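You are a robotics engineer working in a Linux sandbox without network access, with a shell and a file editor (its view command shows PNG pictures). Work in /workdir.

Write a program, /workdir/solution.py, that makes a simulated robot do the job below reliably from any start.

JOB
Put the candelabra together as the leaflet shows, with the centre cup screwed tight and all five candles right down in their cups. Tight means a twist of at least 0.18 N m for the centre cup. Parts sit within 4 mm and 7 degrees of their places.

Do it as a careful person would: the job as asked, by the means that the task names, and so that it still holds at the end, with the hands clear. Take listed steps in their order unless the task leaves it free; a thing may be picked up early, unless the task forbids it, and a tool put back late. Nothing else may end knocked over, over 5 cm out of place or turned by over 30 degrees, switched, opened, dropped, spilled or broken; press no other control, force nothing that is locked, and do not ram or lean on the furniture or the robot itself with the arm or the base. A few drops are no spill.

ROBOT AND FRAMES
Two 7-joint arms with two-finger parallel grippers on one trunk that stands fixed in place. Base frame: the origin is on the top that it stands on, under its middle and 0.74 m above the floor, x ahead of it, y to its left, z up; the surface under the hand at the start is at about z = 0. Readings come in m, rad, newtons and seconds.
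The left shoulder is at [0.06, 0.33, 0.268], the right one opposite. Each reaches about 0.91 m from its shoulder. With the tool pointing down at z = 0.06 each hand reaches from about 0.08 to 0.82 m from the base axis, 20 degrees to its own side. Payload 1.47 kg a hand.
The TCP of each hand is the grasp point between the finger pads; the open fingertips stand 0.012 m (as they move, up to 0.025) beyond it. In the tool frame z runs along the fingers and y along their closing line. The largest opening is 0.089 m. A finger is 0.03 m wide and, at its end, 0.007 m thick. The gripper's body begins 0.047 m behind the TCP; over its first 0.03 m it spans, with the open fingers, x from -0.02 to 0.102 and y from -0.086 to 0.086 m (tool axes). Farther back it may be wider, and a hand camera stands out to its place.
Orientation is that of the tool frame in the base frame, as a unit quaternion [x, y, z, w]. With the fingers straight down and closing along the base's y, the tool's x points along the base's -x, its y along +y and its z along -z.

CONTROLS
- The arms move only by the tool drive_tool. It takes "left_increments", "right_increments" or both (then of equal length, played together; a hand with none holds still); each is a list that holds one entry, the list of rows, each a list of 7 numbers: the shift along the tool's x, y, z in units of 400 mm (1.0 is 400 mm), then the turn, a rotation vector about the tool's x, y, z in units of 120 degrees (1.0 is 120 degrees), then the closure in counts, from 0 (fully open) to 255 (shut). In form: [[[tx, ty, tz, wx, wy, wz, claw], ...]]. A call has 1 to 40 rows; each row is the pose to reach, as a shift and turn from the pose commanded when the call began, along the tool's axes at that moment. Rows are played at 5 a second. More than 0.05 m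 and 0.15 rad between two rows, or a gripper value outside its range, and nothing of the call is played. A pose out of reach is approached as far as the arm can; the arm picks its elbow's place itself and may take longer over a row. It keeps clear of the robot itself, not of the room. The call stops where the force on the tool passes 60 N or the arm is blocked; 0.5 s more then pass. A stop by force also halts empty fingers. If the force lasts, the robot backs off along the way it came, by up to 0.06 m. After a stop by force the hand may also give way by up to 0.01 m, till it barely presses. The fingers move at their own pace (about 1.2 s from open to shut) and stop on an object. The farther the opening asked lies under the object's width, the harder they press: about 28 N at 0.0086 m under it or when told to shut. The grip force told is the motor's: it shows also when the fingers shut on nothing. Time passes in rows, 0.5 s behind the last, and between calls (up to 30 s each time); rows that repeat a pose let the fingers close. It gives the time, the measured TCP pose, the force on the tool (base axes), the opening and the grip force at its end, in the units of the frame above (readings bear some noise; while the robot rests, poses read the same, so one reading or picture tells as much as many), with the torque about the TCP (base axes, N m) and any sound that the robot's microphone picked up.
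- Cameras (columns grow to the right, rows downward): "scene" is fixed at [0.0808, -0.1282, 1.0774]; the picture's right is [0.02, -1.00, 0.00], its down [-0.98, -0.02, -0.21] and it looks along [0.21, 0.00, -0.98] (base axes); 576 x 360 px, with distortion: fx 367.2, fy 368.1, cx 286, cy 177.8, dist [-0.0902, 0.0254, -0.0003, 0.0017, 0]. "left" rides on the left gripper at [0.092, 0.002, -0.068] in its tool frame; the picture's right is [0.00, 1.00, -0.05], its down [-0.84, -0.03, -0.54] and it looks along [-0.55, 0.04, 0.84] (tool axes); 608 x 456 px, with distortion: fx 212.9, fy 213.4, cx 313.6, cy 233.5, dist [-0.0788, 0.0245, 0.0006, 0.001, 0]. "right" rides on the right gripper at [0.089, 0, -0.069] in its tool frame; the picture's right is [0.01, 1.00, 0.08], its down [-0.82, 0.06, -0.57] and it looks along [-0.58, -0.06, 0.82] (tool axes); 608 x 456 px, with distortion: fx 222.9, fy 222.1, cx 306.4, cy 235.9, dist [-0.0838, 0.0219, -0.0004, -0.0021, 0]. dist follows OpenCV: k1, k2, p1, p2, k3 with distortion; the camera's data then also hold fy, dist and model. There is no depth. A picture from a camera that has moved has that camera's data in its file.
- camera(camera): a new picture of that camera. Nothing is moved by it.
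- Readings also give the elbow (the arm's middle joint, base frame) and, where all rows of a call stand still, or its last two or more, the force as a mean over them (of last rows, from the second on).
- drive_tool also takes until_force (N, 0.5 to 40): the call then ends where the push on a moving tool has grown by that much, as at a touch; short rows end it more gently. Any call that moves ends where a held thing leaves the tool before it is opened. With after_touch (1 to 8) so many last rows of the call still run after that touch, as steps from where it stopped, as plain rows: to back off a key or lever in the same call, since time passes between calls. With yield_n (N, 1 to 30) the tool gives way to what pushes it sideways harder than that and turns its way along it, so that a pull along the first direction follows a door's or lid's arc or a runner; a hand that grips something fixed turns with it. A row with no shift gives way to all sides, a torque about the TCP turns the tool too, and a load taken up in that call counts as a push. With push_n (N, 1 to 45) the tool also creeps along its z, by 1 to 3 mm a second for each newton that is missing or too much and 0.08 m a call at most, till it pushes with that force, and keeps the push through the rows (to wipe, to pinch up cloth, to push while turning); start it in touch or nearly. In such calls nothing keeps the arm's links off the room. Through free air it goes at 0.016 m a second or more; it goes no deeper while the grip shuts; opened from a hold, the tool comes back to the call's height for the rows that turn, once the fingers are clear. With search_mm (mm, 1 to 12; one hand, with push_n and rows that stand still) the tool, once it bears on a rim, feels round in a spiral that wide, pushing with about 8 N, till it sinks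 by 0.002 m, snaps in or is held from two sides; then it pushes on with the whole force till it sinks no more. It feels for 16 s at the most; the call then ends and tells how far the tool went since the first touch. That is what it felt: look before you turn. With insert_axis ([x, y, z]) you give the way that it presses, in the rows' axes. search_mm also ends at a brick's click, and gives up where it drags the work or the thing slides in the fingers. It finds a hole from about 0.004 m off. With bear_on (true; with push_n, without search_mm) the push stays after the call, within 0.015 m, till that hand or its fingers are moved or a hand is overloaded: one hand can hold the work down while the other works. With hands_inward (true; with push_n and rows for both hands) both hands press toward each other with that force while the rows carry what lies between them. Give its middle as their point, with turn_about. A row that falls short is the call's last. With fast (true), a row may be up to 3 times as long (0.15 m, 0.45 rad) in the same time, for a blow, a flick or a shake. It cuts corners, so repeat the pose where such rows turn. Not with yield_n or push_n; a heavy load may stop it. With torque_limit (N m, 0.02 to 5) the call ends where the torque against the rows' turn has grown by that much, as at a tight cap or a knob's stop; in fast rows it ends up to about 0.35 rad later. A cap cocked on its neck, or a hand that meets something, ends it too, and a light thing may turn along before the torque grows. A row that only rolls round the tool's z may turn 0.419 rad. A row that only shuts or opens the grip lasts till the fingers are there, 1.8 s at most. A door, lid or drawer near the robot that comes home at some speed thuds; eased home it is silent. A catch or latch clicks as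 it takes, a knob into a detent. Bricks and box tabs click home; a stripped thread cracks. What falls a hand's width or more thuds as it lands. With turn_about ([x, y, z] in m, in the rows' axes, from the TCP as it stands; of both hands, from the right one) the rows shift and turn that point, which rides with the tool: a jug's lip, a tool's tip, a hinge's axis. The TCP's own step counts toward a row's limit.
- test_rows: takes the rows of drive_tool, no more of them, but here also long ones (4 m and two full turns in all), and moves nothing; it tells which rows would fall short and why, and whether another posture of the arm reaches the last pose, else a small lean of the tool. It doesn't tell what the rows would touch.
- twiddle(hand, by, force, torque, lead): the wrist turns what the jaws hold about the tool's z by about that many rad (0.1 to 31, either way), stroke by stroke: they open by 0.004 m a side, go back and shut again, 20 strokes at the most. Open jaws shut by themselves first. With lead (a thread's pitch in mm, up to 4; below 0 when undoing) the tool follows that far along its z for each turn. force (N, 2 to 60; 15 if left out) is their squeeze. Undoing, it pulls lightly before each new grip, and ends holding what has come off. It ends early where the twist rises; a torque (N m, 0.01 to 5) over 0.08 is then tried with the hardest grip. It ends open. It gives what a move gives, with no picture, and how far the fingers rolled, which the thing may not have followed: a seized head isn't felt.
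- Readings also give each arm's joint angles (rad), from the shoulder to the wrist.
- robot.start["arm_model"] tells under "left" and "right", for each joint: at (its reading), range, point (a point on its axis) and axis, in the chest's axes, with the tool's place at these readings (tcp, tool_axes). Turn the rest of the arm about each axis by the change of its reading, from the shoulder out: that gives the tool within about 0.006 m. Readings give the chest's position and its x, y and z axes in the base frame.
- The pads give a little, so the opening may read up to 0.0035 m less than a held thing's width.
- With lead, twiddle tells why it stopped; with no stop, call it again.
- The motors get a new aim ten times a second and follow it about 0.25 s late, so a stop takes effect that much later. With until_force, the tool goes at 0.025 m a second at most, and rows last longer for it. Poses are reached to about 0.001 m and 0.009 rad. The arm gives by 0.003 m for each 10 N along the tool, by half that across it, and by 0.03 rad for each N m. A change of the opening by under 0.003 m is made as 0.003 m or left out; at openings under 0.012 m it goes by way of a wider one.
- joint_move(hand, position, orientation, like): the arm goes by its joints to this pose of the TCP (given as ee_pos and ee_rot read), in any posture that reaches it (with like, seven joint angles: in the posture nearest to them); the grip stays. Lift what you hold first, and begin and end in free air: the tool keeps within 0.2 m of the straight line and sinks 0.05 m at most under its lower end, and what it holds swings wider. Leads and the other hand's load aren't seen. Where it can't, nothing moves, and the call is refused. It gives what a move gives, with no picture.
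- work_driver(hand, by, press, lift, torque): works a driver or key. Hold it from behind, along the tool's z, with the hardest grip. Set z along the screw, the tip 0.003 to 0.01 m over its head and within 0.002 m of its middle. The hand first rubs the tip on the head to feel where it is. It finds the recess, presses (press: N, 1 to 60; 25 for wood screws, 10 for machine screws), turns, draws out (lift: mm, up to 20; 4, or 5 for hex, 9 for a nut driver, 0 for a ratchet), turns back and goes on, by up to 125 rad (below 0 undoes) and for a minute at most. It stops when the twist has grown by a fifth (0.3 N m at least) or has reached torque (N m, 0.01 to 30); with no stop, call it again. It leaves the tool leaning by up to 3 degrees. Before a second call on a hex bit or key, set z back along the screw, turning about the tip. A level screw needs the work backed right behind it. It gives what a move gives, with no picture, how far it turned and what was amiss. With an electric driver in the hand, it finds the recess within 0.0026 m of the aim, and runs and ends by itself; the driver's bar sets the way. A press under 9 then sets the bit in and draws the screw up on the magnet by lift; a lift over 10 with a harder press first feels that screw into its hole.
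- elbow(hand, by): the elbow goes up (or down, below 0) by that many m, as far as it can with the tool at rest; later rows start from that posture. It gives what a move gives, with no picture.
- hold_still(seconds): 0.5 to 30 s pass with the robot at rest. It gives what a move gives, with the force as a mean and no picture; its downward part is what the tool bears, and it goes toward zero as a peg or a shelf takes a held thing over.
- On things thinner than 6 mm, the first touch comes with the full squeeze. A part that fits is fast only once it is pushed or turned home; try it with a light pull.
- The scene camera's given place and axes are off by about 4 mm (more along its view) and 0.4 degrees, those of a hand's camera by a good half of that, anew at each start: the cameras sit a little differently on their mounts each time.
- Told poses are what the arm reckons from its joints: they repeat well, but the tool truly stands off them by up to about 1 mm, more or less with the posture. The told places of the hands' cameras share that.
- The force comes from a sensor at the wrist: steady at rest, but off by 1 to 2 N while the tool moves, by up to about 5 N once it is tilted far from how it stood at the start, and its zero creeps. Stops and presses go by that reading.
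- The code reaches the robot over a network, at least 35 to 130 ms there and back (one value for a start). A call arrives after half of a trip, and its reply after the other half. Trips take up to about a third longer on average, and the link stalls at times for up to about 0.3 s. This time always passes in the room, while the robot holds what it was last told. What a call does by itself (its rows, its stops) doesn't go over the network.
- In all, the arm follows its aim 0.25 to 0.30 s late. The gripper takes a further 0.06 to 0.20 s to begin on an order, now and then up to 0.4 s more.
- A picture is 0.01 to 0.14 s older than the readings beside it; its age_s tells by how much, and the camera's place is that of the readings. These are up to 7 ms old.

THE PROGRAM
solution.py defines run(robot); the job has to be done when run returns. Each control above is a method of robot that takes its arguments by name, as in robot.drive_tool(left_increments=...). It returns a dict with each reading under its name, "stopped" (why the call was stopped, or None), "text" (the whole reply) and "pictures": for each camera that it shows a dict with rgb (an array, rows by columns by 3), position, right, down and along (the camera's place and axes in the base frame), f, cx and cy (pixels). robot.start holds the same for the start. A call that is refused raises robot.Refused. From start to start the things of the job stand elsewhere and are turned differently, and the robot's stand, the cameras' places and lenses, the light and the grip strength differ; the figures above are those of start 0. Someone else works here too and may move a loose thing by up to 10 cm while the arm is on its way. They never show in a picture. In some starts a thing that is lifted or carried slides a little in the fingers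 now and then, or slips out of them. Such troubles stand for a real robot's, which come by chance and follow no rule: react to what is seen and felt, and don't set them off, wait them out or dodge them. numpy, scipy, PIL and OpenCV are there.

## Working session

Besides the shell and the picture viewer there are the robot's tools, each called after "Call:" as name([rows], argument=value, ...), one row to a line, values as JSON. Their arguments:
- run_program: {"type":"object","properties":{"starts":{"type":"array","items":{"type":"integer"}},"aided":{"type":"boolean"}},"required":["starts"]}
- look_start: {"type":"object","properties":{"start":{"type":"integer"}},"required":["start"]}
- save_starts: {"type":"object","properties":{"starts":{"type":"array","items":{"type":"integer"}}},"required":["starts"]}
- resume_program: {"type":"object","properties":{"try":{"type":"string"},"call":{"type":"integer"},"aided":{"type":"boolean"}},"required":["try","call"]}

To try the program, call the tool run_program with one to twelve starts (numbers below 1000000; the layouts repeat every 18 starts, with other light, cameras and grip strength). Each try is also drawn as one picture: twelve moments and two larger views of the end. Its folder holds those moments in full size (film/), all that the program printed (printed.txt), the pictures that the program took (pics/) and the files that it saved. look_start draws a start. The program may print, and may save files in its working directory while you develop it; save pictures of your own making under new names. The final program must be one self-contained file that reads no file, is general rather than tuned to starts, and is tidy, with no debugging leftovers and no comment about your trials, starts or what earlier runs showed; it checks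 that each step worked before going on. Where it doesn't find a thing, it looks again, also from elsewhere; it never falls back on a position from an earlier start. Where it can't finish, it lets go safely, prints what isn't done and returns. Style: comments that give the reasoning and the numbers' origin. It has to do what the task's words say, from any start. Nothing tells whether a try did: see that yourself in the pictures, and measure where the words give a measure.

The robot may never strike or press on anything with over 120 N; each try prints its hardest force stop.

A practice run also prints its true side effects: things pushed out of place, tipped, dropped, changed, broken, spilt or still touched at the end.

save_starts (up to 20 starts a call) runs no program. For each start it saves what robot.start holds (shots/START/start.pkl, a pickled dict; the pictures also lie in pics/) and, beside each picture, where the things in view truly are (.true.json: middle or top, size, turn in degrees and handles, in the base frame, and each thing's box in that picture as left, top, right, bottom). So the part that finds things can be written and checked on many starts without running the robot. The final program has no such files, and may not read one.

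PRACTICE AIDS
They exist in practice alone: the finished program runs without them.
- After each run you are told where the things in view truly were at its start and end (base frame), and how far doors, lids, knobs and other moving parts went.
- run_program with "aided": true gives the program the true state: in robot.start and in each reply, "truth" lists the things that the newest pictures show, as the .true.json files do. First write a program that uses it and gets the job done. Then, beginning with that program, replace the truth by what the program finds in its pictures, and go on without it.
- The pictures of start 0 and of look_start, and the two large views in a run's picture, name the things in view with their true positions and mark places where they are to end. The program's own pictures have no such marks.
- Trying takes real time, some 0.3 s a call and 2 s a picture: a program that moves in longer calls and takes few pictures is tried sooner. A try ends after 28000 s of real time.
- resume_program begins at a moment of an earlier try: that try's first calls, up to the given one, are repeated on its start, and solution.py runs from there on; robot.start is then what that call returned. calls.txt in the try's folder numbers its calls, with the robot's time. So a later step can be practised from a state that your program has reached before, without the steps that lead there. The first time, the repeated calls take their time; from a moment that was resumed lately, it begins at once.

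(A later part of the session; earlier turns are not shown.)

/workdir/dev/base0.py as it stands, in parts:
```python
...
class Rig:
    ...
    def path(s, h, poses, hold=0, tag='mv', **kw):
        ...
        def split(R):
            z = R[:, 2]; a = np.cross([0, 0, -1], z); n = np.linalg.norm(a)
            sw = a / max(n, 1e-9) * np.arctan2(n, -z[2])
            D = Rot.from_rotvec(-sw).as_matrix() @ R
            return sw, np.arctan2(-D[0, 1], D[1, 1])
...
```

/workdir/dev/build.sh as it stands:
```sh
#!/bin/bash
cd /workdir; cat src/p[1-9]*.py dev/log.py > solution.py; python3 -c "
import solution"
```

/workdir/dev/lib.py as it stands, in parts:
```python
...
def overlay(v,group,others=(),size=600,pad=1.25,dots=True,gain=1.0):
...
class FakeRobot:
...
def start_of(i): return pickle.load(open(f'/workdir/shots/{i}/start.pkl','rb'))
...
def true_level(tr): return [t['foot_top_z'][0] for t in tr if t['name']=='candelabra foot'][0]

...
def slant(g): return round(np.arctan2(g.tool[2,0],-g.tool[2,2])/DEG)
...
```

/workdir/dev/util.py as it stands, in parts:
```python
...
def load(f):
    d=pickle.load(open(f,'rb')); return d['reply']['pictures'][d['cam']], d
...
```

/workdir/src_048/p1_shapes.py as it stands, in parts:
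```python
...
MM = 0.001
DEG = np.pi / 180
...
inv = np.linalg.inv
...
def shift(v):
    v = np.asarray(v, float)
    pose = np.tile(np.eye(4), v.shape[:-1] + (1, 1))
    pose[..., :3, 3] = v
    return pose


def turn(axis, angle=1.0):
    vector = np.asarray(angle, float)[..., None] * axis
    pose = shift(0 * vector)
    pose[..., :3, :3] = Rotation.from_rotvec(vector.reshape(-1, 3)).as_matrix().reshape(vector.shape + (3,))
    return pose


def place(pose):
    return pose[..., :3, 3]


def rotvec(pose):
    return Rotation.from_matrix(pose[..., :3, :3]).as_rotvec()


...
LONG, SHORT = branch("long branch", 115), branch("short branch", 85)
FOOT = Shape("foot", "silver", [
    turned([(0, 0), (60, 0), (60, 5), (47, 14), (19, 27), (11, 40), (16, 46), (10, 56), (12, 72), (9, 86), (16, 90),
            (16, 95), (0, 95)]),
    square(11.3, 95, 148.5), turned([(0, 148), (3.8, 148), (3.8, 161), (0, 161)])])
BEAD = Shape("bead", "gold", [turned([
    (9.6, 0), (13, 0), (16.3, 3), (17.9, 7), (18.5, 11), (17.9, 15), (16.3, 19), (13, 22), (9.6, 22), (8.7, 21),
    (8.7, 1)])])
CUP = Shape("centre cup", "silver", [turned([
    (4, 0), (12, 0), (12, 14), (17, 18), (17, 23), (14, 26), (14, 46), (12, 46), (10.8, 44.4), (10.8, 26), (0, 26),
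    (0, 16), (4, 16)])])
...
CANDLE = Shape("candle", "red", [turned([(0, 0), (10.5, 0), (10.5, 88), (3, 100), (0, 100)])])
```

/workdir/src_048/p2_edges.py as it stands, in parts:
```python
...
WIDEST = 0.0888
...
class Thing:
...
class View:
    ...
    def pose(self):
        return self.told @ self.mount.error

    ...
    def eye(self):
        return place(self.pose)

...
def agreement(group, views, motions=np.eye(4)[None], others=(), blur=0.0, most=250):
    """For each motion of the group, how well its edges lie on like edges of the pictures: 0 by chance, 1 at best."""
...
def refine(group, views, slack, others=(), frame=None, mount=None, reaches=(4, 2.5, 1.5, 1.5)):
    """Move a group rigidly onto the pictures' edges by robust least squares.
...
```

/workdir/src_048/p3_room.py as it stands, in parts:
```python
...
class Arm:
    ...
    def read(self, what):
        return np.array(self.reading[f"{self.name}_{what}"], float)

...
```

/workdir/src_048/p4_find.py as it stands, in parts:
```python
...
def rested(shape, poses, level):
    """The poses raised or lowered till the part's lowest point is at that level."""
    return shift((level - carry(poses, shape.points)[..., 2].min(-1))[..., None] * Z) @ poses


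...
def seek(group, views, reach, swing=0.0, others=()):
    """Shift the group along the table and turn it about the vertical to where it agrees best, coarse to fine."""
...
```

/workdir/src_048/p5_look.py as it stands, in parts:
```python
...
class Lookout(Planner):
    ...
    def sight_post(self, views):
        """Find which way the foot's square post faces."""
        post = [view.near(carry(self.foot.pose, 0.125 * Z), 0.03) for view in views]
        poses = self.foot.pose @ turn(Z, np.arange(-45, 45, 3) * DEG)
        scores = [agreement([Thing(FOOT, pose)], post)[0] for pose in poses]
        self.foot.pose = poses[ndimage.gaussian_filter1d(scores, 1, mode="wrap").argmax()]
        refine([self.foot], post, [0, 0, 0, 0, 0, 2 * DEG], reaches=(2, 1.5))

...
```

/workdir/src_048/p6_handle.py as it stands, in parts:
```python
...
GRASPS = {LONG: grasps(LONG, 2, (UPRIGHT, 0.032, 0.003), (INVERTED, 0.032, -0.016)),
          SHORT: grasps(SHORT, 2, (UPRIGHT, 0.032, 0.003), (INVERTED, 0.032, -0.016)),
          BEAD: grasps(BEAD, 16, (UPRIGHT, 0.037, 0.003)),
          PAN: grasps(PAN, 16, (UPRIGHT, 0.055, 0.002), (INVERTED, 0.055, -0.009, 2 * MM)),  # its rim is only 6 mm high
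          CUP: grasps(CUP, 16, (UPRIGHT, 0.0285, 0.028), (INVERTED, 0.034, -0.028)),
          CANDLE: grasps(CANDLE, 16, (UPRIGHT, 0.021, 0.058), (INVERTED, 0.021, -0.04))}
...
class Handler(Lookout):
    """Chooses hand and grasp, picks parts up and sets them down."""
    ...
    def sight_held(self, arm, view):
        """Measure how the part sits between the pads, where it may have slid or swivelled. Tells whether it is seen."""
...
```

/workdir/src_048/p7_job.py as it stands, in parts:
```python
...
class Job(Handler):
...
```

View /workdir/view/pics.png

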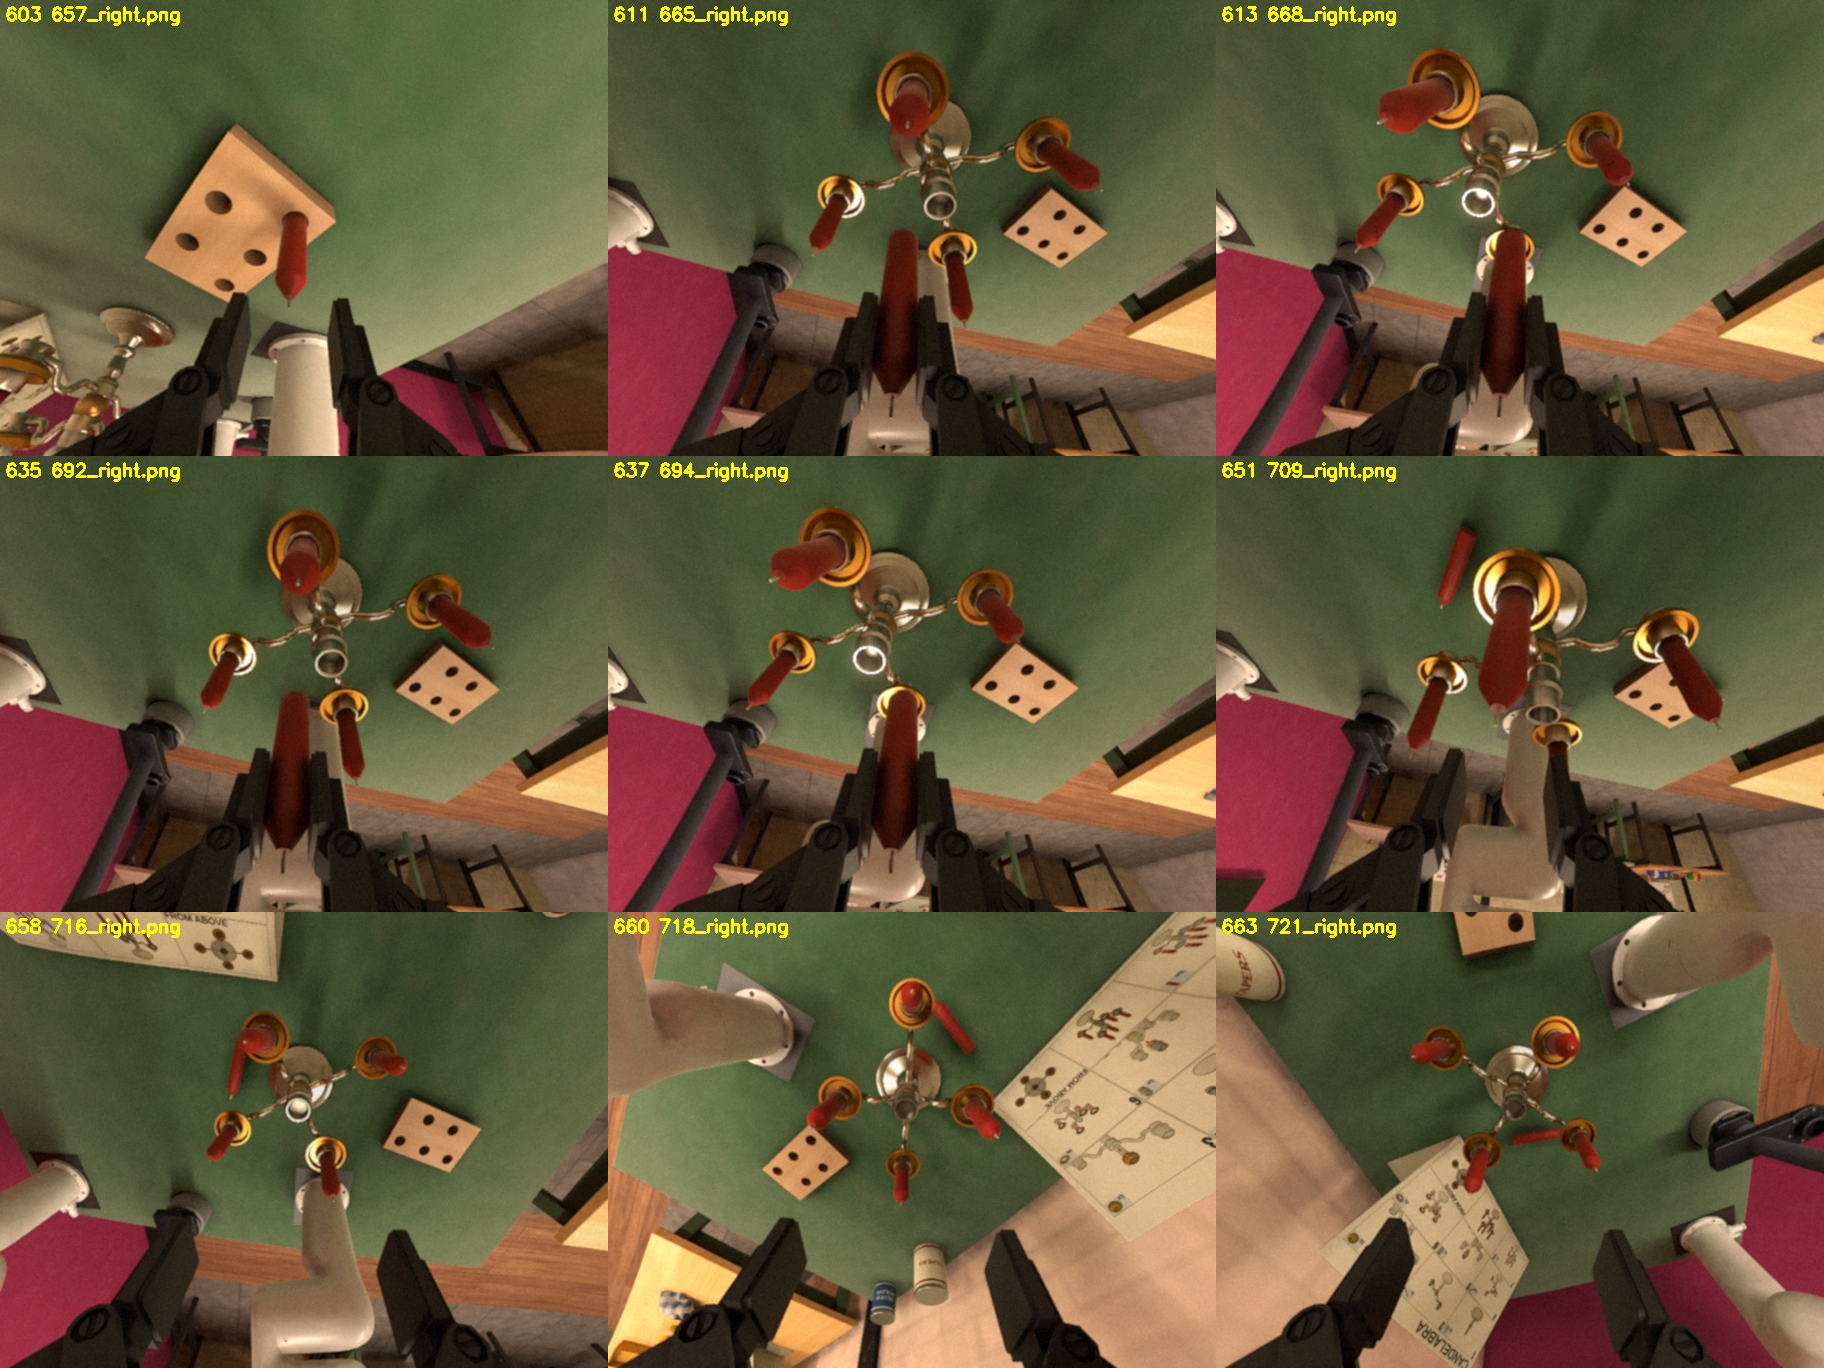

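```bash
cd /workdir && cat runs/048_start1011/pics/665_right.json | tr -d ' \n' | head -c 900; echo; python3 - <<'EOF'
import cv2,numpy as np,glob,os
d='runs/048_start1011'
calls=[int(l.split()[0]) for l in open(d+'/calls.txt') if 'camera' in l]
P=sorted([p for p in glob.glob(d+'/pics/*.png') if not os.path.basename(p).startswith('000')],key=lambda p:int(os.path.basename(p).split('_')[0]))
print([(c,os.path.basename(p)) for c,p in zip(calls,P) if 478<c<640 or c>790])
ims=[]
for n in ('622_right','645_right','665_right','668_right','692_right','694_right'):
    im=cv2.imread(f'{d}/pics/{n}.png')[180:440,245:345]; im=cv2.resize(im,None,fx=3,fy=3,interpolation=cv2.INTER_CUBIC)
    im=(255*(im/255.)**0.6).astype(np.uint8); cv2.putText(im,n,(5,20),0,0.6,(0,255,255),2); ims.append(im)
cv2.imwrite('view/pics.png',np.hstack(ims))
EOF
```

```text
{"position":[0.4362,-0.213,0.3693],"right":[0.2237,-0.974,-0.0341],"down":[-0.7484,-0.1942,0.6342],"along":[-0.6243,-0.1163,-0.7725],"f":237.3,"cx":298.9,"cy":239.2,"fy":236.7,"dist":[-0.0939,0.0228,-0.0016,-0.0008,0],"model":"radial","age_s":0.076}
[(485, '535_right.png'), (487, '537_right.png'), (495, '546_right.png'), (498, '549_right.png'), (507, '558_right.png'), (518, '569_left.png'), (524, '576_left.png'), (527, '579_left.png'), (535, '587_left.png'), (542, '594_right.png'), (553, '606_right.png'), (560, '613_right.png'), (567, '620_right.png'), (569, '622_right.png'), (577, '630_right.png'), (582, '636_right.png'), (589, '643_right.png'), (591, '645_right.png'), (599, '653_right.png'), (603, '657_right.png'), (611, '665_right.png'), (613, '668_right.png'), (635, '692_right.png'), (637, '694_right.png'), (798, '860_right.png'), (800, '862_right.png'), (808, '870_right.png'), (811, '873_right.png'), (813, '875_right.png'), (816, '878_right.png')]
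```

View /workdir/view/pics.png

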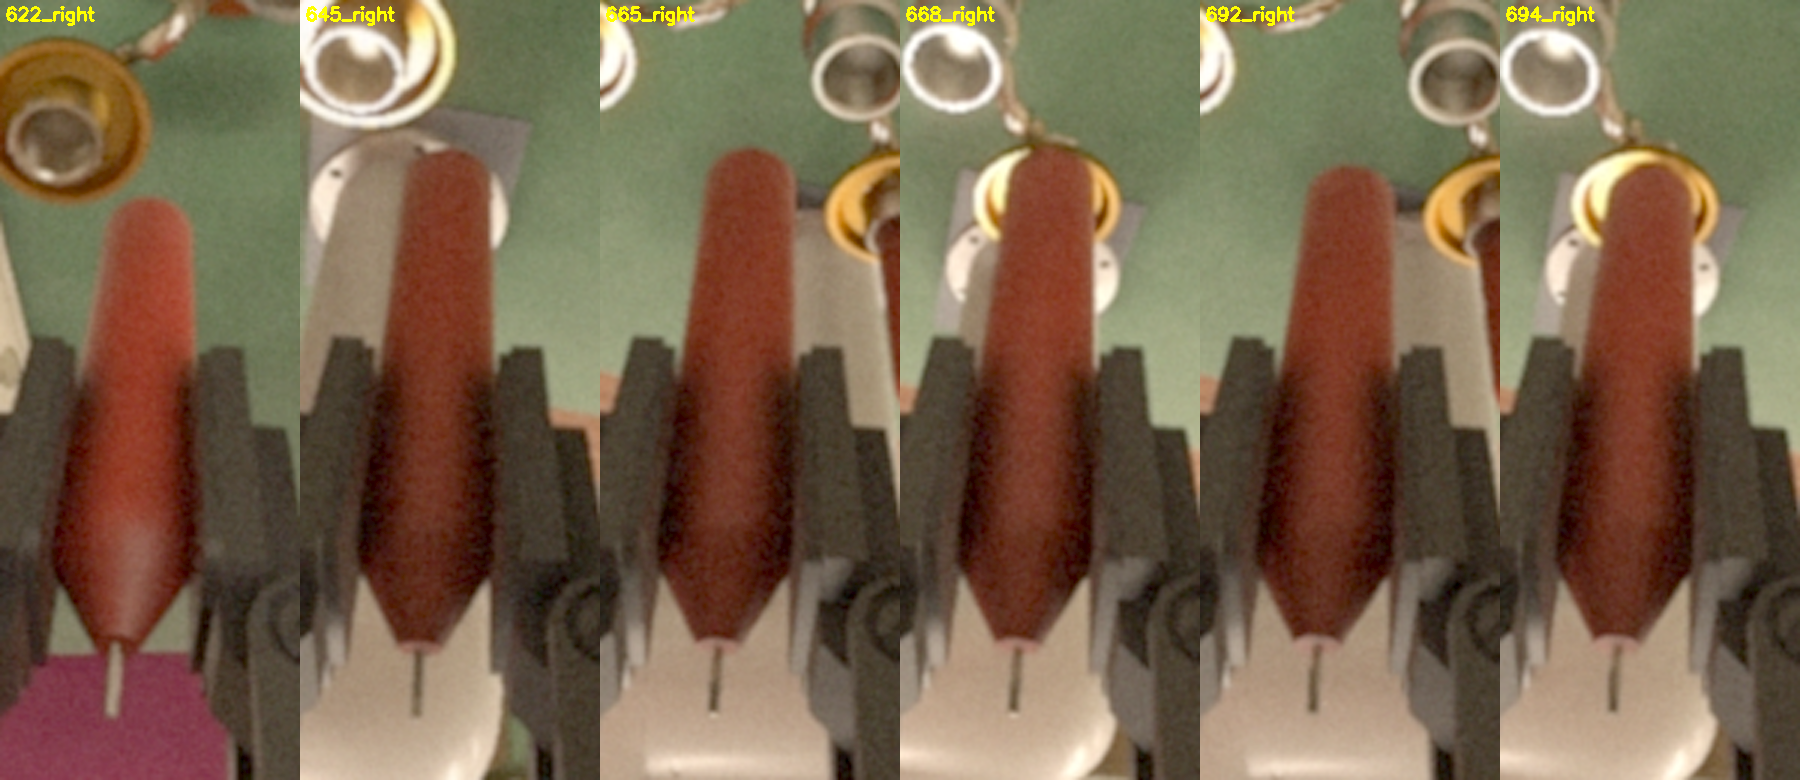

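Call:
save_starts(starts=[1011])

```text
shots/1011: start.pkl, pics/000_scene.true.json, pics/000_right.true.json, pics/000_left.true.json
```

```bash
cd /workdir && cat dev/lib.py | cut -c1-220; cat dev/t_held.py | cut -c1-220
```

```text
import sys,glob,pickle,time,os
sys.path.insert(0,'/workdir/dev')
from util import load,sheet,grid
for f in sorted(glob.glob('/workdir/src/p*.py')): exec(compile(open(f).read(),f,'exec'))
np.set_printoptions(suppress=True,precision=2,linewidth=200)
BY={'long branch':LONG,'short branch':SHORT,'spacer bead':BEAD,'drip pan':PAN,'red candle':CANDLE,'centre cup':CUP,'candelabra foot':FOOT}
def view_of(f,mounts):
    p,d=load(f); c=d['cam']; s=d['state']; m=mounts.setdefault(c,Mount())
    if c=='scene': v=View(p,m)
    else:
        T=shift(s[c+'_ee_pos']); T[:3,:3]=Rotation.from_quat(s[c+'_ee_rot']).as_matrix()
        v=View(p,m,T,s[c+'_opening'])
    v.truth=d['reply'].get('truth'); v.cam=c; return v
def truth_things(tr):
    out=[]
    for t in tr:
        if t['name'] in BY:
            s=BY[t['name']]; out.append(Thing(s,shift([*t['centre'][:2],t['foot_top_z'][0]])@turn(Z,t['yaw']*DEG)))
    return out
def overlay(v,group,others=(),size=600,pad=1.25,dots=True,gain=1.0):
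    pts,tg=v.outline(group,others)
    if len(pts)==0: return np.zeros((size,size,3),np.uint8)
    uv=v.project(pts); c=(uv.min(0)+uv.max(0))/2; k=size/(pad*np.ptp(uv,axis=0).max()+4)
    M=np.array([[k,0,size/2-k*c[0]],[0,k,size/2-k*c[1]]])
    im=cv2.warpAffine(v.rgb,M,(size,size),flags=cv2.INTER_CUBIC)
    im=(255*(im/255.)**(0.75)).astype(np.uint8)
    if dots:
        for q in (uv-c)*k+size/2: cv2.circle(im,(int(q[0]*16),int(q[1]*16)),20,(0,255,255),-1,cv2.LINE_AA,4)
    return im
class FakeRobot:
    def __init__(s,start): s.start=start
    def camera(s,camera): return s.start
def start_of(i): return pickle.load(open(f'/workdir/shots/{i}/start.pkl','rb'))
SH={s.name:s for s in BY.values()}
def run_views(d,shared=True):
    L=pickle.load(open(d+'/log.pkl','rb')); fs=[f for f in sorted(glob.glob(d+'/pics/*.png'),key=lambda f:int(os.path.basename(f).split('_')[0])) if '/000_' not in f and 'scene' not in f]
    fs=fs[-len(L['views']):]
    assert len(fs)==len(L['views']),(len(fs),len(L['views']))
    M={'left':Mount(),'right':Mount()}; V=[]
    for k,(f,e) in enumerate(zip(fs,L['views'])):
        m=M[e['cam']]
        if not shared: m=Mount(); m.error=e['mount']
        v=View(dict(e['pic'],rgb=cv2.imread(f)[:,:,::-1]),m,e['tool'],e['opening']); v.truth=e['truth']; v.cam=e['cam']; v.entry=e; v.index=k; V.append(v)
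    return V,M,L
RUNS=[f'/workdir/runs/013_start{i}' for i in range(18,27)]+[f'/workdir/runs/014_start{i}' for i in range(27,36)]
def all_truth(V):
    out=[]
    for v in V:
        for t in v.truth or []:
            if not any(t['name']==o['name'] and norm(np.array(t['centre'])-o['centre'])<0.005 for o in out): out.append(t)
    return out
def true_level(tr): return [t['foot_top_z'][0] for t in tr if t['name']=='candelabra foot'][0]

import io,zlib
def restore(d,k,robot=None):
    L=pickle.load(open(d+'/log.pkl','rb')); tag,call,blob=L['snaps'][k]
    class U(pickle.Unpickler):
        def persistent_load(self,p): return {'shape':lambda:SH[p[1]],'class':lambda:globals()[p[1]],'none':lambda:None,'robot':lambda:robot}[p[0]]()
    return U(io.BytesIO(zlib.decompress(blob))).load()
def put(arm,pose,q=None):
    q=arm.solve(pose[None])[0][0] if q is None else q
    arm.reading=dict(arm.reading); arm.reading[arm.name+'_ee_pos']=place(pose); arm.reading[arm.name+'_ee_rot']=Rotation.from_matrix(pose[:3,:3]).as_quat(); arm.reading[arm.name+'_joint angles']=q; arm.aim=pose
    if arm.held: arm.held.pose=pose@arm.grip
def map_image(job,k=4):
    H=job.table.heights.reshape(len(job.table.xs),-1)
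    ins=(job.table.inset(job.table.cells)>0).reshape(H.shape)
    im=cv2.applyColorMap((H/0.28*255).astype(np.uint8),cv2.COLORMAP_JET); im[~ins]//=3
    im=cv2.resize(im[::-1,::-1],None,fx=k,fy=k,interpolation=0)
    px=lambda p:(int((job.table.ys[-1]-p[1])/0.01*k+k/2),int((job.table.xs[-1]-p[0])/0.01*k+k/2))
    for t in job.things:
        for p in t.cloud: cv2.circle(im,px(p),1,{'red':(0,0,255),'gold':(0,200,255),'silver':(200,200,200)}[t.shape.colour],-1)
    for a in job.arms:
        for b in a.balls(a.read('joint angles')[None])[0]: cv2.circle(im,px(b),int(b[3]*100*k),(255,255,255),1)
    return im
SL=[0, 12, -12, 22, -22, 32, -32, 41, -41, 52, 62, -62, 90, -90]
def tilt(p): return np.arccos(p[2,2].clip(-1,1))/DEG
def say(r,shape):
    i=(GRASPS[shape]+BY_SOCKET.get(shape,[])).index(r.grasp)
    return '%s hold %d slant %d cost %.2f from %s/%.0f to %s/%.0f %s'%(r.arm.name,i//14,SL[i%14],r.cost,place(r.start),tilt(r.start),place(r.goal) if r.goal is not None else '',tilt(r.goal) if r.goal is not None else 0,r
def snaps(d): return [(k,s[0]) for k,s in enumerate(pickle.load(open(d+'/log.pkl','rb'))['snaps'])]
_restore=restore
def restore(d,k,robot=None):
    job,x=_restore(d,k,robot)
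    t=job.table
    if not hasattr(t,'shoulders'):
        t.shoulders=np.array([a.shoulder for a in job.arms]); t.bases=(t.shoulders+spun(.11*X,Z,8)).reshape(-1,3)
        bare = ndimage.binary_opening((t.heights == 0).reshape(len(t.xs), -1), np.ones((4, 4)))
        t.edges=ConvexHull(np.vstack([t.cells[bare.ravel()], t.bases])[:, :2]).equations
    if not hasattr(t,'leaflet'): t.place_leaflet()
    for a in job.arms:
        if not hasattr(a,'tried'): a.tried=[]
    return job,x

def slant(g): return round(np.arctan2(g.tool[2,0],-g.tool[2,2])/DEG)
def say(r,shape=None):
    return '%s slant %d cost %.2f from %s/%.0f to %s/%.0f %s'%(r.arm.name,slant(r.grasp),r.cost,place(r.start),tilt(r.start),place(r.goal) if r.goal is not None else '',tilt(r.goal) if r.goal is not None else 0,r.kind or
exec(open('dev/lib.py').read())
for d in sys.argv[1:]:
    if not os.path.exists(d+'/log.pkl'): continue
    for k,t in snaps(d):
        if 'held up' in t or 'refused' in t:
            try: job,loc=restore(d,k)
            except Exception as e: continue
            arm=loc['self']; o=job.other(arm)
            rival=o.balls(o.read('joint angles')[None])[0]
            balls=[(0, 0, z, 0.05) for z in np.arange(0.05, 0.9, 0.05)]; n0=len(balls)
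            balls+=[(*a.shoulder[:2], z, 0.065) for a in job.arms for z in np.arange(0.05, 0.3, 0.05)]; n1=len(balls)
            balls=np.vstack([balls,rival]); nm=lambda i:'pole' if i<n0 else 'col%d'%((i-n0)//5) if i<n1 else 'riv%d'%(i-n1)
            s=''
            for P,q in [(arm.pose,arm.read('joint angles'))]+([(loc['goal'],loc['angles'])] if 'goal' in loc and 'angles' in loc else []):
                g=box_gap(carry(inv(P),balls[:,:3]),hand_boxes(arm.opening))-balls[:,3]
                L=arm.balls(q[None])[0][4:9]; g2=(norm(L[:,None,:3]-balls[:,:3])-L[:,None,3]-balls[:,3]).min(0)
                s+=' | %s hand %.0f %s arm %.0f %s risk %.2f q3 %.1f'%(place(P),g.min()*1000,nm(g.argmin()),g2.min()*1000,nm(g2.argmin()),job.judge(arm,arm.opening,job.obstacles([arm.held]))(P[None],q[None])[0],q[3])
            print(d[5:],k,arm.name[0],'HELD' if 'held' in t else 'ref',s)
```

```bash
cd /workdir && cat > /tmp/r1.py <<'EOF'
exec(open('dev/lib.py').read())
import json
S=start_of(1011); arm=Arm(FakeRobot(S),'right'); cam=inv(arm.pose)@arm.first_view.told
d='runs/048_start1011/pics/'
m=arm.mount
def V(n,op=0.0208):
    p=json.load(open(d+n+'_right.json')); p['rgb']=cv2.imread(d+n+'_right.png')[:,:,::-1]
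    v=View(p,m); v.tool=v.told@inv(cam); v.opening=op; return v
lvl=-0.001
foot=Thing(FOOT,shift([.335,-.265,lvl])@turn(Z,119*DEG))
built=[foot,Thing(LONG,foot.pose@shift(.095*Z)),Thing(BEAD,foot.pose@shift(.111*Z)),Thing(SHORT,foot.pose@shift(.133*Z)@turn(Z,np.pi/2)),Thing(CUP,foot.pose@shift(.149*Z))]
vs=[V(n,WIDEST) for n in ('712','714','716','718','721')]
for _ in range(3): refine(built,vs,[MM,MM,MM,0,0,DEG],mount=m)
print('mount',place(m.error)*1000,rotvec(m.error)/DEG,place(foot.pose)*1000,agreement(built,vs))
h=Handler.__new__(Handler); ims=[]
for n in ('643','645','665','668','692','694'):
    v=V(n); g=[g for g in GRASPS[CANDLE] if slant(g)==12][0]
    best=None
    for g in GRASPS[CANDLE][:3]:
        a=agreement([Thing(CANDLE,v.tool@inv(g.tool))],[v],blur=1.5)[0]
        if best is None or a>best[0]: best=a,g
    g=best[1]; arm.held=Thing(CANDLE,None); arm.grip=g0=inv(g.tool)
    ok=h.sight_held(arm,v); t=Thing(CANDLE,v.tool@arm.grip)
    print(n,slant(g),ok,'agree',agreement([t],[v]),'base moved',(place(arm.grip)-place(g0))*1000,rotvec(arm.grip@inv(g0))/DEG,'tool',place(v.tool)*1000)
    ims.append(overlay(v,[t],size=600)[:,150:450])
cv2.imwrite('view/pics.png',np.hstack(ims)[:,:,::-1])
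EOF
python3 /tmp/r1.py
```

```text
mount [1.37 3.93 0.93] [ 0.38  0.44 -0.15] [ 334.08 -264.77   -1.09] [0.34]
643 0 True agree [0.77] base moved [10.04 -1.28  2.12] [0.36 9.16 0.02] tool [ 261.49 -273.68  305.37]
645 0 True agree [0.78] base moved [10.58 -0.97  1.34] [ 0.42 10.17  0.03] tool [ 268.58 -332.87  304.25]
665 0 True agree [0.77] base moved [10.7  -0.18  1.51] [-0.19 10.05 -0.01] tool [ 333.49 -232.44  325.32]
668 0 True agree [0.71] base moved [-0.17 -0.46 -3.48] [ 0.11 -4.41 -0.01] tool [ 344.36 -291.34  324.64]
692 0 True agree [0.73] base moved [ 5.03 -0.36  4.2 ] [-0.18  9.36 -0.01] tool [ 333.78 -232.14  324.94]
694 0 True agree [0.72] base moved [ 5.04 -0.23  4.13] [-0.25  9.3  -0.02] tool [ 344.95 -291.29  324.73]
```

View /workdir/view/pics.png

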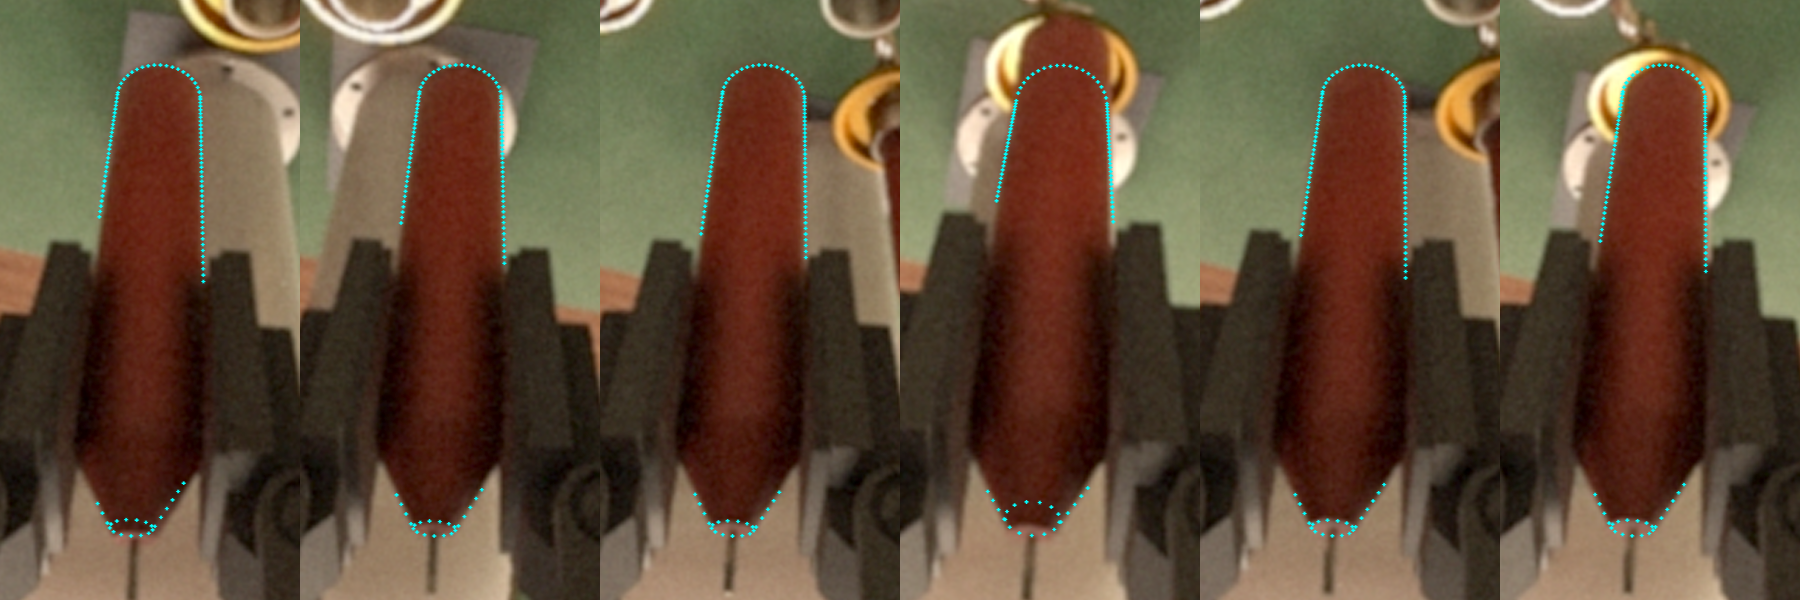

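```bash
cd /workdir && python3 - <<'EOF'
s=open('/tmp/r1.py').read()
i=s.index("h=Handler")
s=s[:i]+'''
h=Handler.__new__(Handler); ims=[]
for err in (m.error.copy(),np.eye(4)):
  m.error=err; ims=[]
  for n in ('643','645','665','668','692','694'):
    v=V(n); sl=round(np.arctan2(v.tool[2,0],-v.tool[2,2])/DEG); g=[g for g in GRASPS[CANDLE] if slant(g)==sl][0]
    arm.held=Thing(CANDLE,None)
    g0=inv(g.tool)
    arm.grip=g0 if n<'690' else g668
    ok=h.sight_held(arm,v); t=Thing(CANDLE,v.tool@arm.grip)
    if n=='668': g668=arm.grip
    print(n,slant(g),ok,'agree',agreement([Thing(CANDLE,v.tool@g0)],[v]),agreement([t],[v]),'base moved',(place(arm.grip)-place(g0))*1000,rotvec(arm.grip@inv(g0))/DEG,'tool',place(v.tool)*1000)
    ims.append(overlay(v,[t],size=600)[:,150:450])
  cv2.imwrite('view/pics%d.png'%(err[0,3]==0),np.hstack(ims)[:,:,::-1])
'''
open('/tmp/r2.py','w').write(s)
EOF
python3 /tmp/r2.py
```

```text
mount [1.37 3.93 0.93] [ 0.38  0.44 -0.15] [ 334.08 -264.77   -1.09] [0.34]
643 -12 True agree [0.48] [0.78] base moved [-3.32 -1.32  0.19] [ 0.68 -0.86 -0.  ] tool [ 261.49 -273.68  305.37]
645 -12 True agree [0.5] [0.78] base moved [-3.25 -0.98  0.22] [ 0.42 -0.98  0.  ] tool [ 268.58 -332.87  304.25]
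665 -12 True agree [0.6] [0.77] base moved [-3.12 -0.21  0.29] [-0.18 -1.28  0.  ] tool [ 333.49 -232.44  325.32]
668 -12 True agree [0.51] [0.69] base moved [-4.24 -0.33  2.53] [-0.18  1.58  0.  ] tool [ 344.36 -291.34  324.64]
692 -12 True agree [0.44] [0.73] base moved [-8.71 -0.34  2.97] [-0.23 -1.89 -0.01] tool [ 333.78 -232.14  324.94]
694 -12 True agree [0.38] [0.73] base moved [-9.39 -0.26  5.8 ] [-0.38  1.76 -0.  ] tool [ 344.95 -291.29  324.73]
643 -12 True agree [0.09] [0.62] base moved [-0.23 -4.33  0.09] [ 2.36 -0.63 -0.01] tool [ 261.49 -273.68  305.37]
645 -12 True agree [0.18] [0.26] base moved [-0.21 -1.11 -0.09] [ 0.98  0.33 -0.01] tool [ 268.58 -332.87  304.25]
665 -12 True agree [0.09] [0.58] base moved [ 0.18 -3.17 -0.05] [ 0.88  0.18 -0.  ] tool [ 333.49 -232.44  325.32]
668 -12 True agree [0.24] [0.43] base moved [-0.08 -3.19  4.11] [ 1.66 -3.47 -0.07] tool [ 344.36 -291.34  324.64]
692 -12 True agree [0.04] [0.66] base moved [-7.15 -3.8   4.78] [ 1.61 -6.77 -0.02] tool [ 333.78 -232.14  324.94]
694 -12 True agree [0.31] [0.63] base moved [-6.66 -3.5   4.61] [ 1.36 -5.7  -0.02] tool [ 344.95 -291.29  324.73]
```

View /workdir/view/pics0.png

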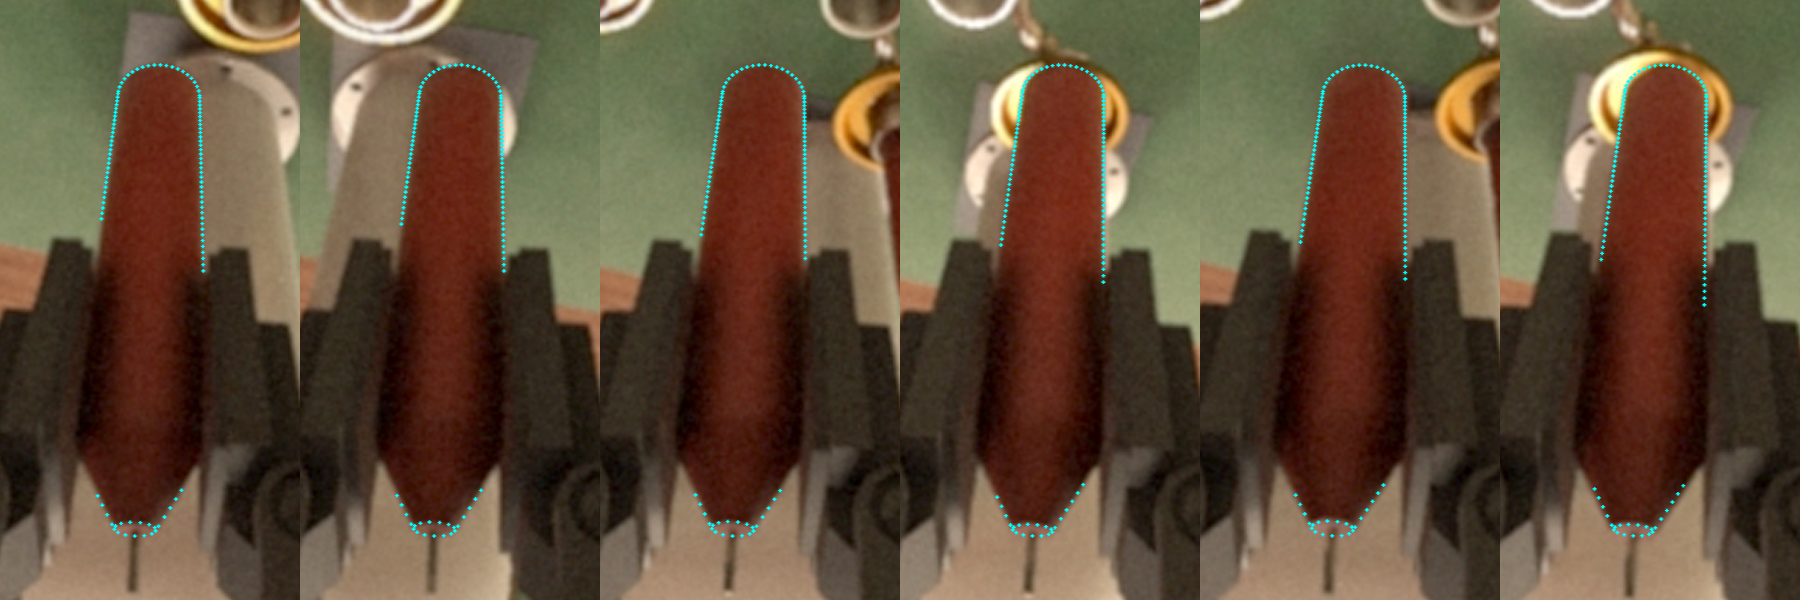

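```bash
cd /workdir && cat > /tmp/r3.py <<'EOF'
exec(open('dev/lib.py').read())
import json
S=start_of(1011); arm=Arm(FakeRobot(S),'right'); cam=inv(arm.pose)@arm.first_view.told
d='runs/048_start1011'
calls=[int(l.split()[0]) for l in open(d+'/calls.txt') if 'camera' in l]
P=dict(zip(calls,sorted([p for p in glob.glob(d+'/pics/*.png') if not os.path.basename(p).startswith('000')],key=lambda p:int(os.path.basename(p).split('_')[0]))))
m=arm.mount
def V(c,op=0.0208):
    assert 'right' in P[c],P[c]
    p=json.load(open(P[c][:-3]+'json')); p['rgb']=cv2.imread(P[c])[:,:,::-1]
    v=View(p,m); v.tool=v.told@inv(cam); v.opening=op; return v
h=Job.__new__(Job)
cs=[c for c in calls if c<82][-5:]; print(cs)
views=[V(c,WIDEST) for c in cs]
tr=json.load(open('shots/1011/pics/000_scene.true.json')); tr=tr if isinstance(tr,list) else tr['things']
lvl=true_level(tr); print(lvl)
foot=h.foot=Thing(FOOT,shift([.334,-.261,-.005]))
seek([foot], views, 0.012)
for _ in range(2):
    refine([foot], views, [5 * MM, 5 * MM, 5 * MM, 0, 0, 0],mount=m, reaches=(5, 3, 2, 1.5)); h.sight_post(views)
print('mount',place(m.error)*1000,rotvec(m.error)/DEG,place(foot.pose)*1000)
e0,p0=m.error.copy(),foot.pose.copy()
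for dl in (-0.5,0,0.5,1):
  m.error=e0.copy(); foot.pose=rested(FOOT,p0,lvl+dl*MM); refine([foot], views, [2 * MM, 2 * MM, 0, 0, 0, 0], mount=m)
  print('mount',place(m.error)*1000,rotvec(m.error)/DEG,place(foot.pose)*1000)
  for n in (589,591,611,613,635,637):
    v=V(n); sl=round(np.arctan2(v.tool[2,0],-v.tool[2,2])/DEG); g=[g for g in GRASPS[CANDLE] if slant(g)==sl][0]
    arm.held=Thing(CANDLE,None)
    g0=inv(g.tool)
    arm.grip=g0 if n<620 else g668
    ok=h.sight_held(arm,v); t=Thing(CANDLE,v.tool@arm.grip)
    if n==613: g668=arm.grip
    print('  ',n,slant(g),ok,'agree',agreement([Thing(CANDLE,v.tool@g0)],[v]),agreement([t],[v]),'base moved',(place(arm.grip)-place(g0))*1000,rotvec(arm.grip@inv(g0))/DEG)
EOF
python3 /tmp/r3.py
```

```text
[70, 72, 75, 78, 80]
-0.001
mount [2.89 2.52 0.25] [0.13 0.17 0.08] [ 333.2 -261.     0.4]
mount [3.02 2.4  2.07] [0.2  0.15 0.22] [ 332.93 -261.13   -1.5 ]
   589 -12 True agree [0.59] [0.8] base moved [-3.41 -0.54  3.27] [0.61 1.39 0.  ]
   591 -12 True agree [0.6] [0.76] base moved [-2.48 -0.19  0.53] [ 0.56 -2.5  -0.  ]
   611 -12 True agree [0.62] [0.8] base moved [-3.28  0.39  3.55] [-0.19  1.16 -0.  ]
   613 -12 True agree [0.52] [0.7] base moved [-3.84  0.4   4.14] [-0.24  1.66  0.  ]
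   635 -12 True agree [0.4] [0.76] base moved [-8.33  0.35  4.6 ] [-0.26 -1.78 -0.01]
   637 -12 True agree [0.36] [0.72] base moved [-8.92  0.46  7.26] [-0.54  1.78 -0.  ]
mount [2.96 2.57 1.61] [0.2  0.16 0.16] [ 333.  -261.1   -1. ]
   589 -12 True agree [0.6] [0.77] base moved [-2.55 -0.37  0.39] [ 0.71 -1.8  -0.  ]
   591 -12 True agree [0.64] [0.77] base moved [-2.55 -0.21  0.45] [ 0.55 -2.06  0.  ]
   611 -12 True agree [0.66] [0.8] base moved [-3.24  0.36  3.15] [-0.15  1.25 -0.  ]
   613 -12 True agree [0.56] [0.7] base moved [-3.73  0.39  3.53] [-0.19  1.5   0.  ]
   635 -12 True agree [0.42] [0.76] base moved [-8.25  0.35  4.  ] [-0.23 -1.95 -0.01]
   637 -12 True agree [0.38] [0.72] base moved [-8.82  0.46  6.74] [-0.51  1.66 -0.  ]
mount [2.92 2.72 1.14] [0.21 0.17 0.1 ] [ 333.07 -261.06   -0.5 ]
   589 -12 True agree [0.61] [0.78] base moved [-2.59 -0.45  0.3 ] [ 0.74 -1.36 -0.  ]
   591 -12 True agree [0.66] [0.79] base moved [-2.58 -0.22  0.36] [ 0.5  -1.62  0.  ]
   611 -12 True agree [0.68] [0.77] base moved [-2.41  0.56  0.4 ] [-0.08 -1.82  0.  ]
   613 -12 True agree [0.58] [0.7] base moved [-3.7   0.37  3.13] [-0.16  1.6   0.  ]
   635 -12 True agree [0.46] [0.76] base moved [-8.15  0.34  3.6 ] [-0.21 -1.81 -0.  ]
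   637 -12 True agree [0.41] [0.72] base moved [-8.77  0.48  6.39] [-0.6   1.79 -0.  ]
mount [2.86 2.84 0.67] [0.2  0.18 0.04] [ 333.14 -261.03    0.  ]
   589 -12 True agree [0.61] [0.79] base moved [-2.63 -0.5   0.21] [ 0.76 -0.95 -0.  ]
   591 -12 True agree [0.66] [0.79] base moved [-2.58 -0.25  0.25] [ 0.52 -1.11  0.  ]
   611 -12 True agree [0.68] [0.78] base moved [-2.44  0.53  0.31] [-0.08 -1.39  0.  ]
   613 -12 True agree [0.59] [0.7] base moved [-3.6   0.37  2.72] [-0.14  1.74  0.  ]
   635 -12 True agree [0.47] [0.76] base moved [-8.08  0.34  3.21] [-0.2  -1.71 -0.  ]
   637 -12 True agree [0.4] [0.72] base moved [-8.69  0.46  5.94] [-0.52  1.89 -0.  ]
```

```bash
cd /workdir && dev/build.sh
```

```text
(no output)
```

Call:
run_program(starts=[1011,1015,1018,1019,1020,1021,1022,1023], aided=true)

```text
start 1011: the simulator could not run this start; take another

start 1015: the simulator could not run this start; take another

start 1018: the simulator could not run this start; take another

start 1019: the simulator could not run this start; take another

start 1020: the simulator could not run this start; take another

start 1021: the simulator could not run this start; take another

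start 1022: the simulator could not run this start; take another

start 1023: the simulator could not run this start; take another
```

```bash
cd /workdir && ls runs | tail -12 && ls -la runs/049* 2>/dev/null | head -20; df -h /workdir /tmp | cat; du -sh runs; wc -c solution.py; free -m
```

```text
048_start1014
048_start1015
048_start1016
048_start1017
050_start1011
050_start1015
050_start1018
050_start1019
050_start1020
050_start1021
050_start1022
050_start1023
Filesystem      Size  Used Avail Use% Mounted on
/dev/vda        252G  9.6G   72G  12% /
/dev/vda        252G  9.6G   72G  12% /
8.0G	runs
111197 solution.py
               total        used        free      shared  buff/cache   available
Mem:            3984         377        3490          13         366        3606
Swap:              0           0           0
```

```bash
cd /workdir && ls -la runs/050_start1011 runs/050_start1019; head -c 600 runs/050_start1011/printed.txt; ls -d runs/049* 
```

```text
runs/050_start1011:
total 144
drwxr-xr-x   4 agent agent   4096 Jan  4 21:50 .
drwxr-xr-x 174 agent agent   4096 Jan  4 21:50 ..
drwxr-xr-x   2 agent agent   4096 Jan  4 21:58 .link
drwxr-xr-x   2 agent agent   4096 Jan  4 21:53 pics
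-rw-r--r--   1 agent agent  14466 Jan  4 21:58 printed.txt
-rw-r--r--   1 agent agent 111197 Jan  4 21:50 solution.py

runs/050_start1019:
total 140
drwxr-xr-x   4 agent agent   4096 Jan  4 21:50 .
drwxr-xr-x 174 agent agent   4096 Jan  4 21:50 ..
drwxr-xr-x   2 agent agent   4096 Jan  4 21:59 .link
drwxr-xr-x   2 agent agent   4096 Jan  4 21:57 pics
-rw-r--r--   1 agent agent  12105 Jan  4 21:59 printed.txt
-rw-r--r--   1 agent agent 111197 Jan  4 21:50 solution.py
  [1] look 0 left
  [2] look 1 right
  TROUBLE no room for the left hand [snap 0]
  TROUBLE no room for the left hand [snap 1]
    [3] travel<look_round<take_stock r [  69.3 -730.6  338.6] e [ 0.5 -0.2  0.4] yaw 125.0 lean 0.0 F [-0.5  0.2  0.1] M [-0.03 -0.07  0.  ] op 88.8 q [-1.5 -0.3 -0.   2.  -0.   1.4 -0.6] t 4.0  
    [4] travel<look_round<take_stock r [  68.6 -730.7  338.2] e [ 0.1 -0.2  0. ] yaw -109.8 lean 0.3 F [-0.3  0.3  0.2] M [-0.05 -0.04  0.  ] op 88.8 q [-1.5 -0.3 -0.1  2.  -0.   1.4 -2.8] t 7.3  
  [5] look 2 right
    [6] travel<look_round<take_stock r [  68.1 -730.8  337.7]ls: cannot access 'runs/049*': No such file or directory
```

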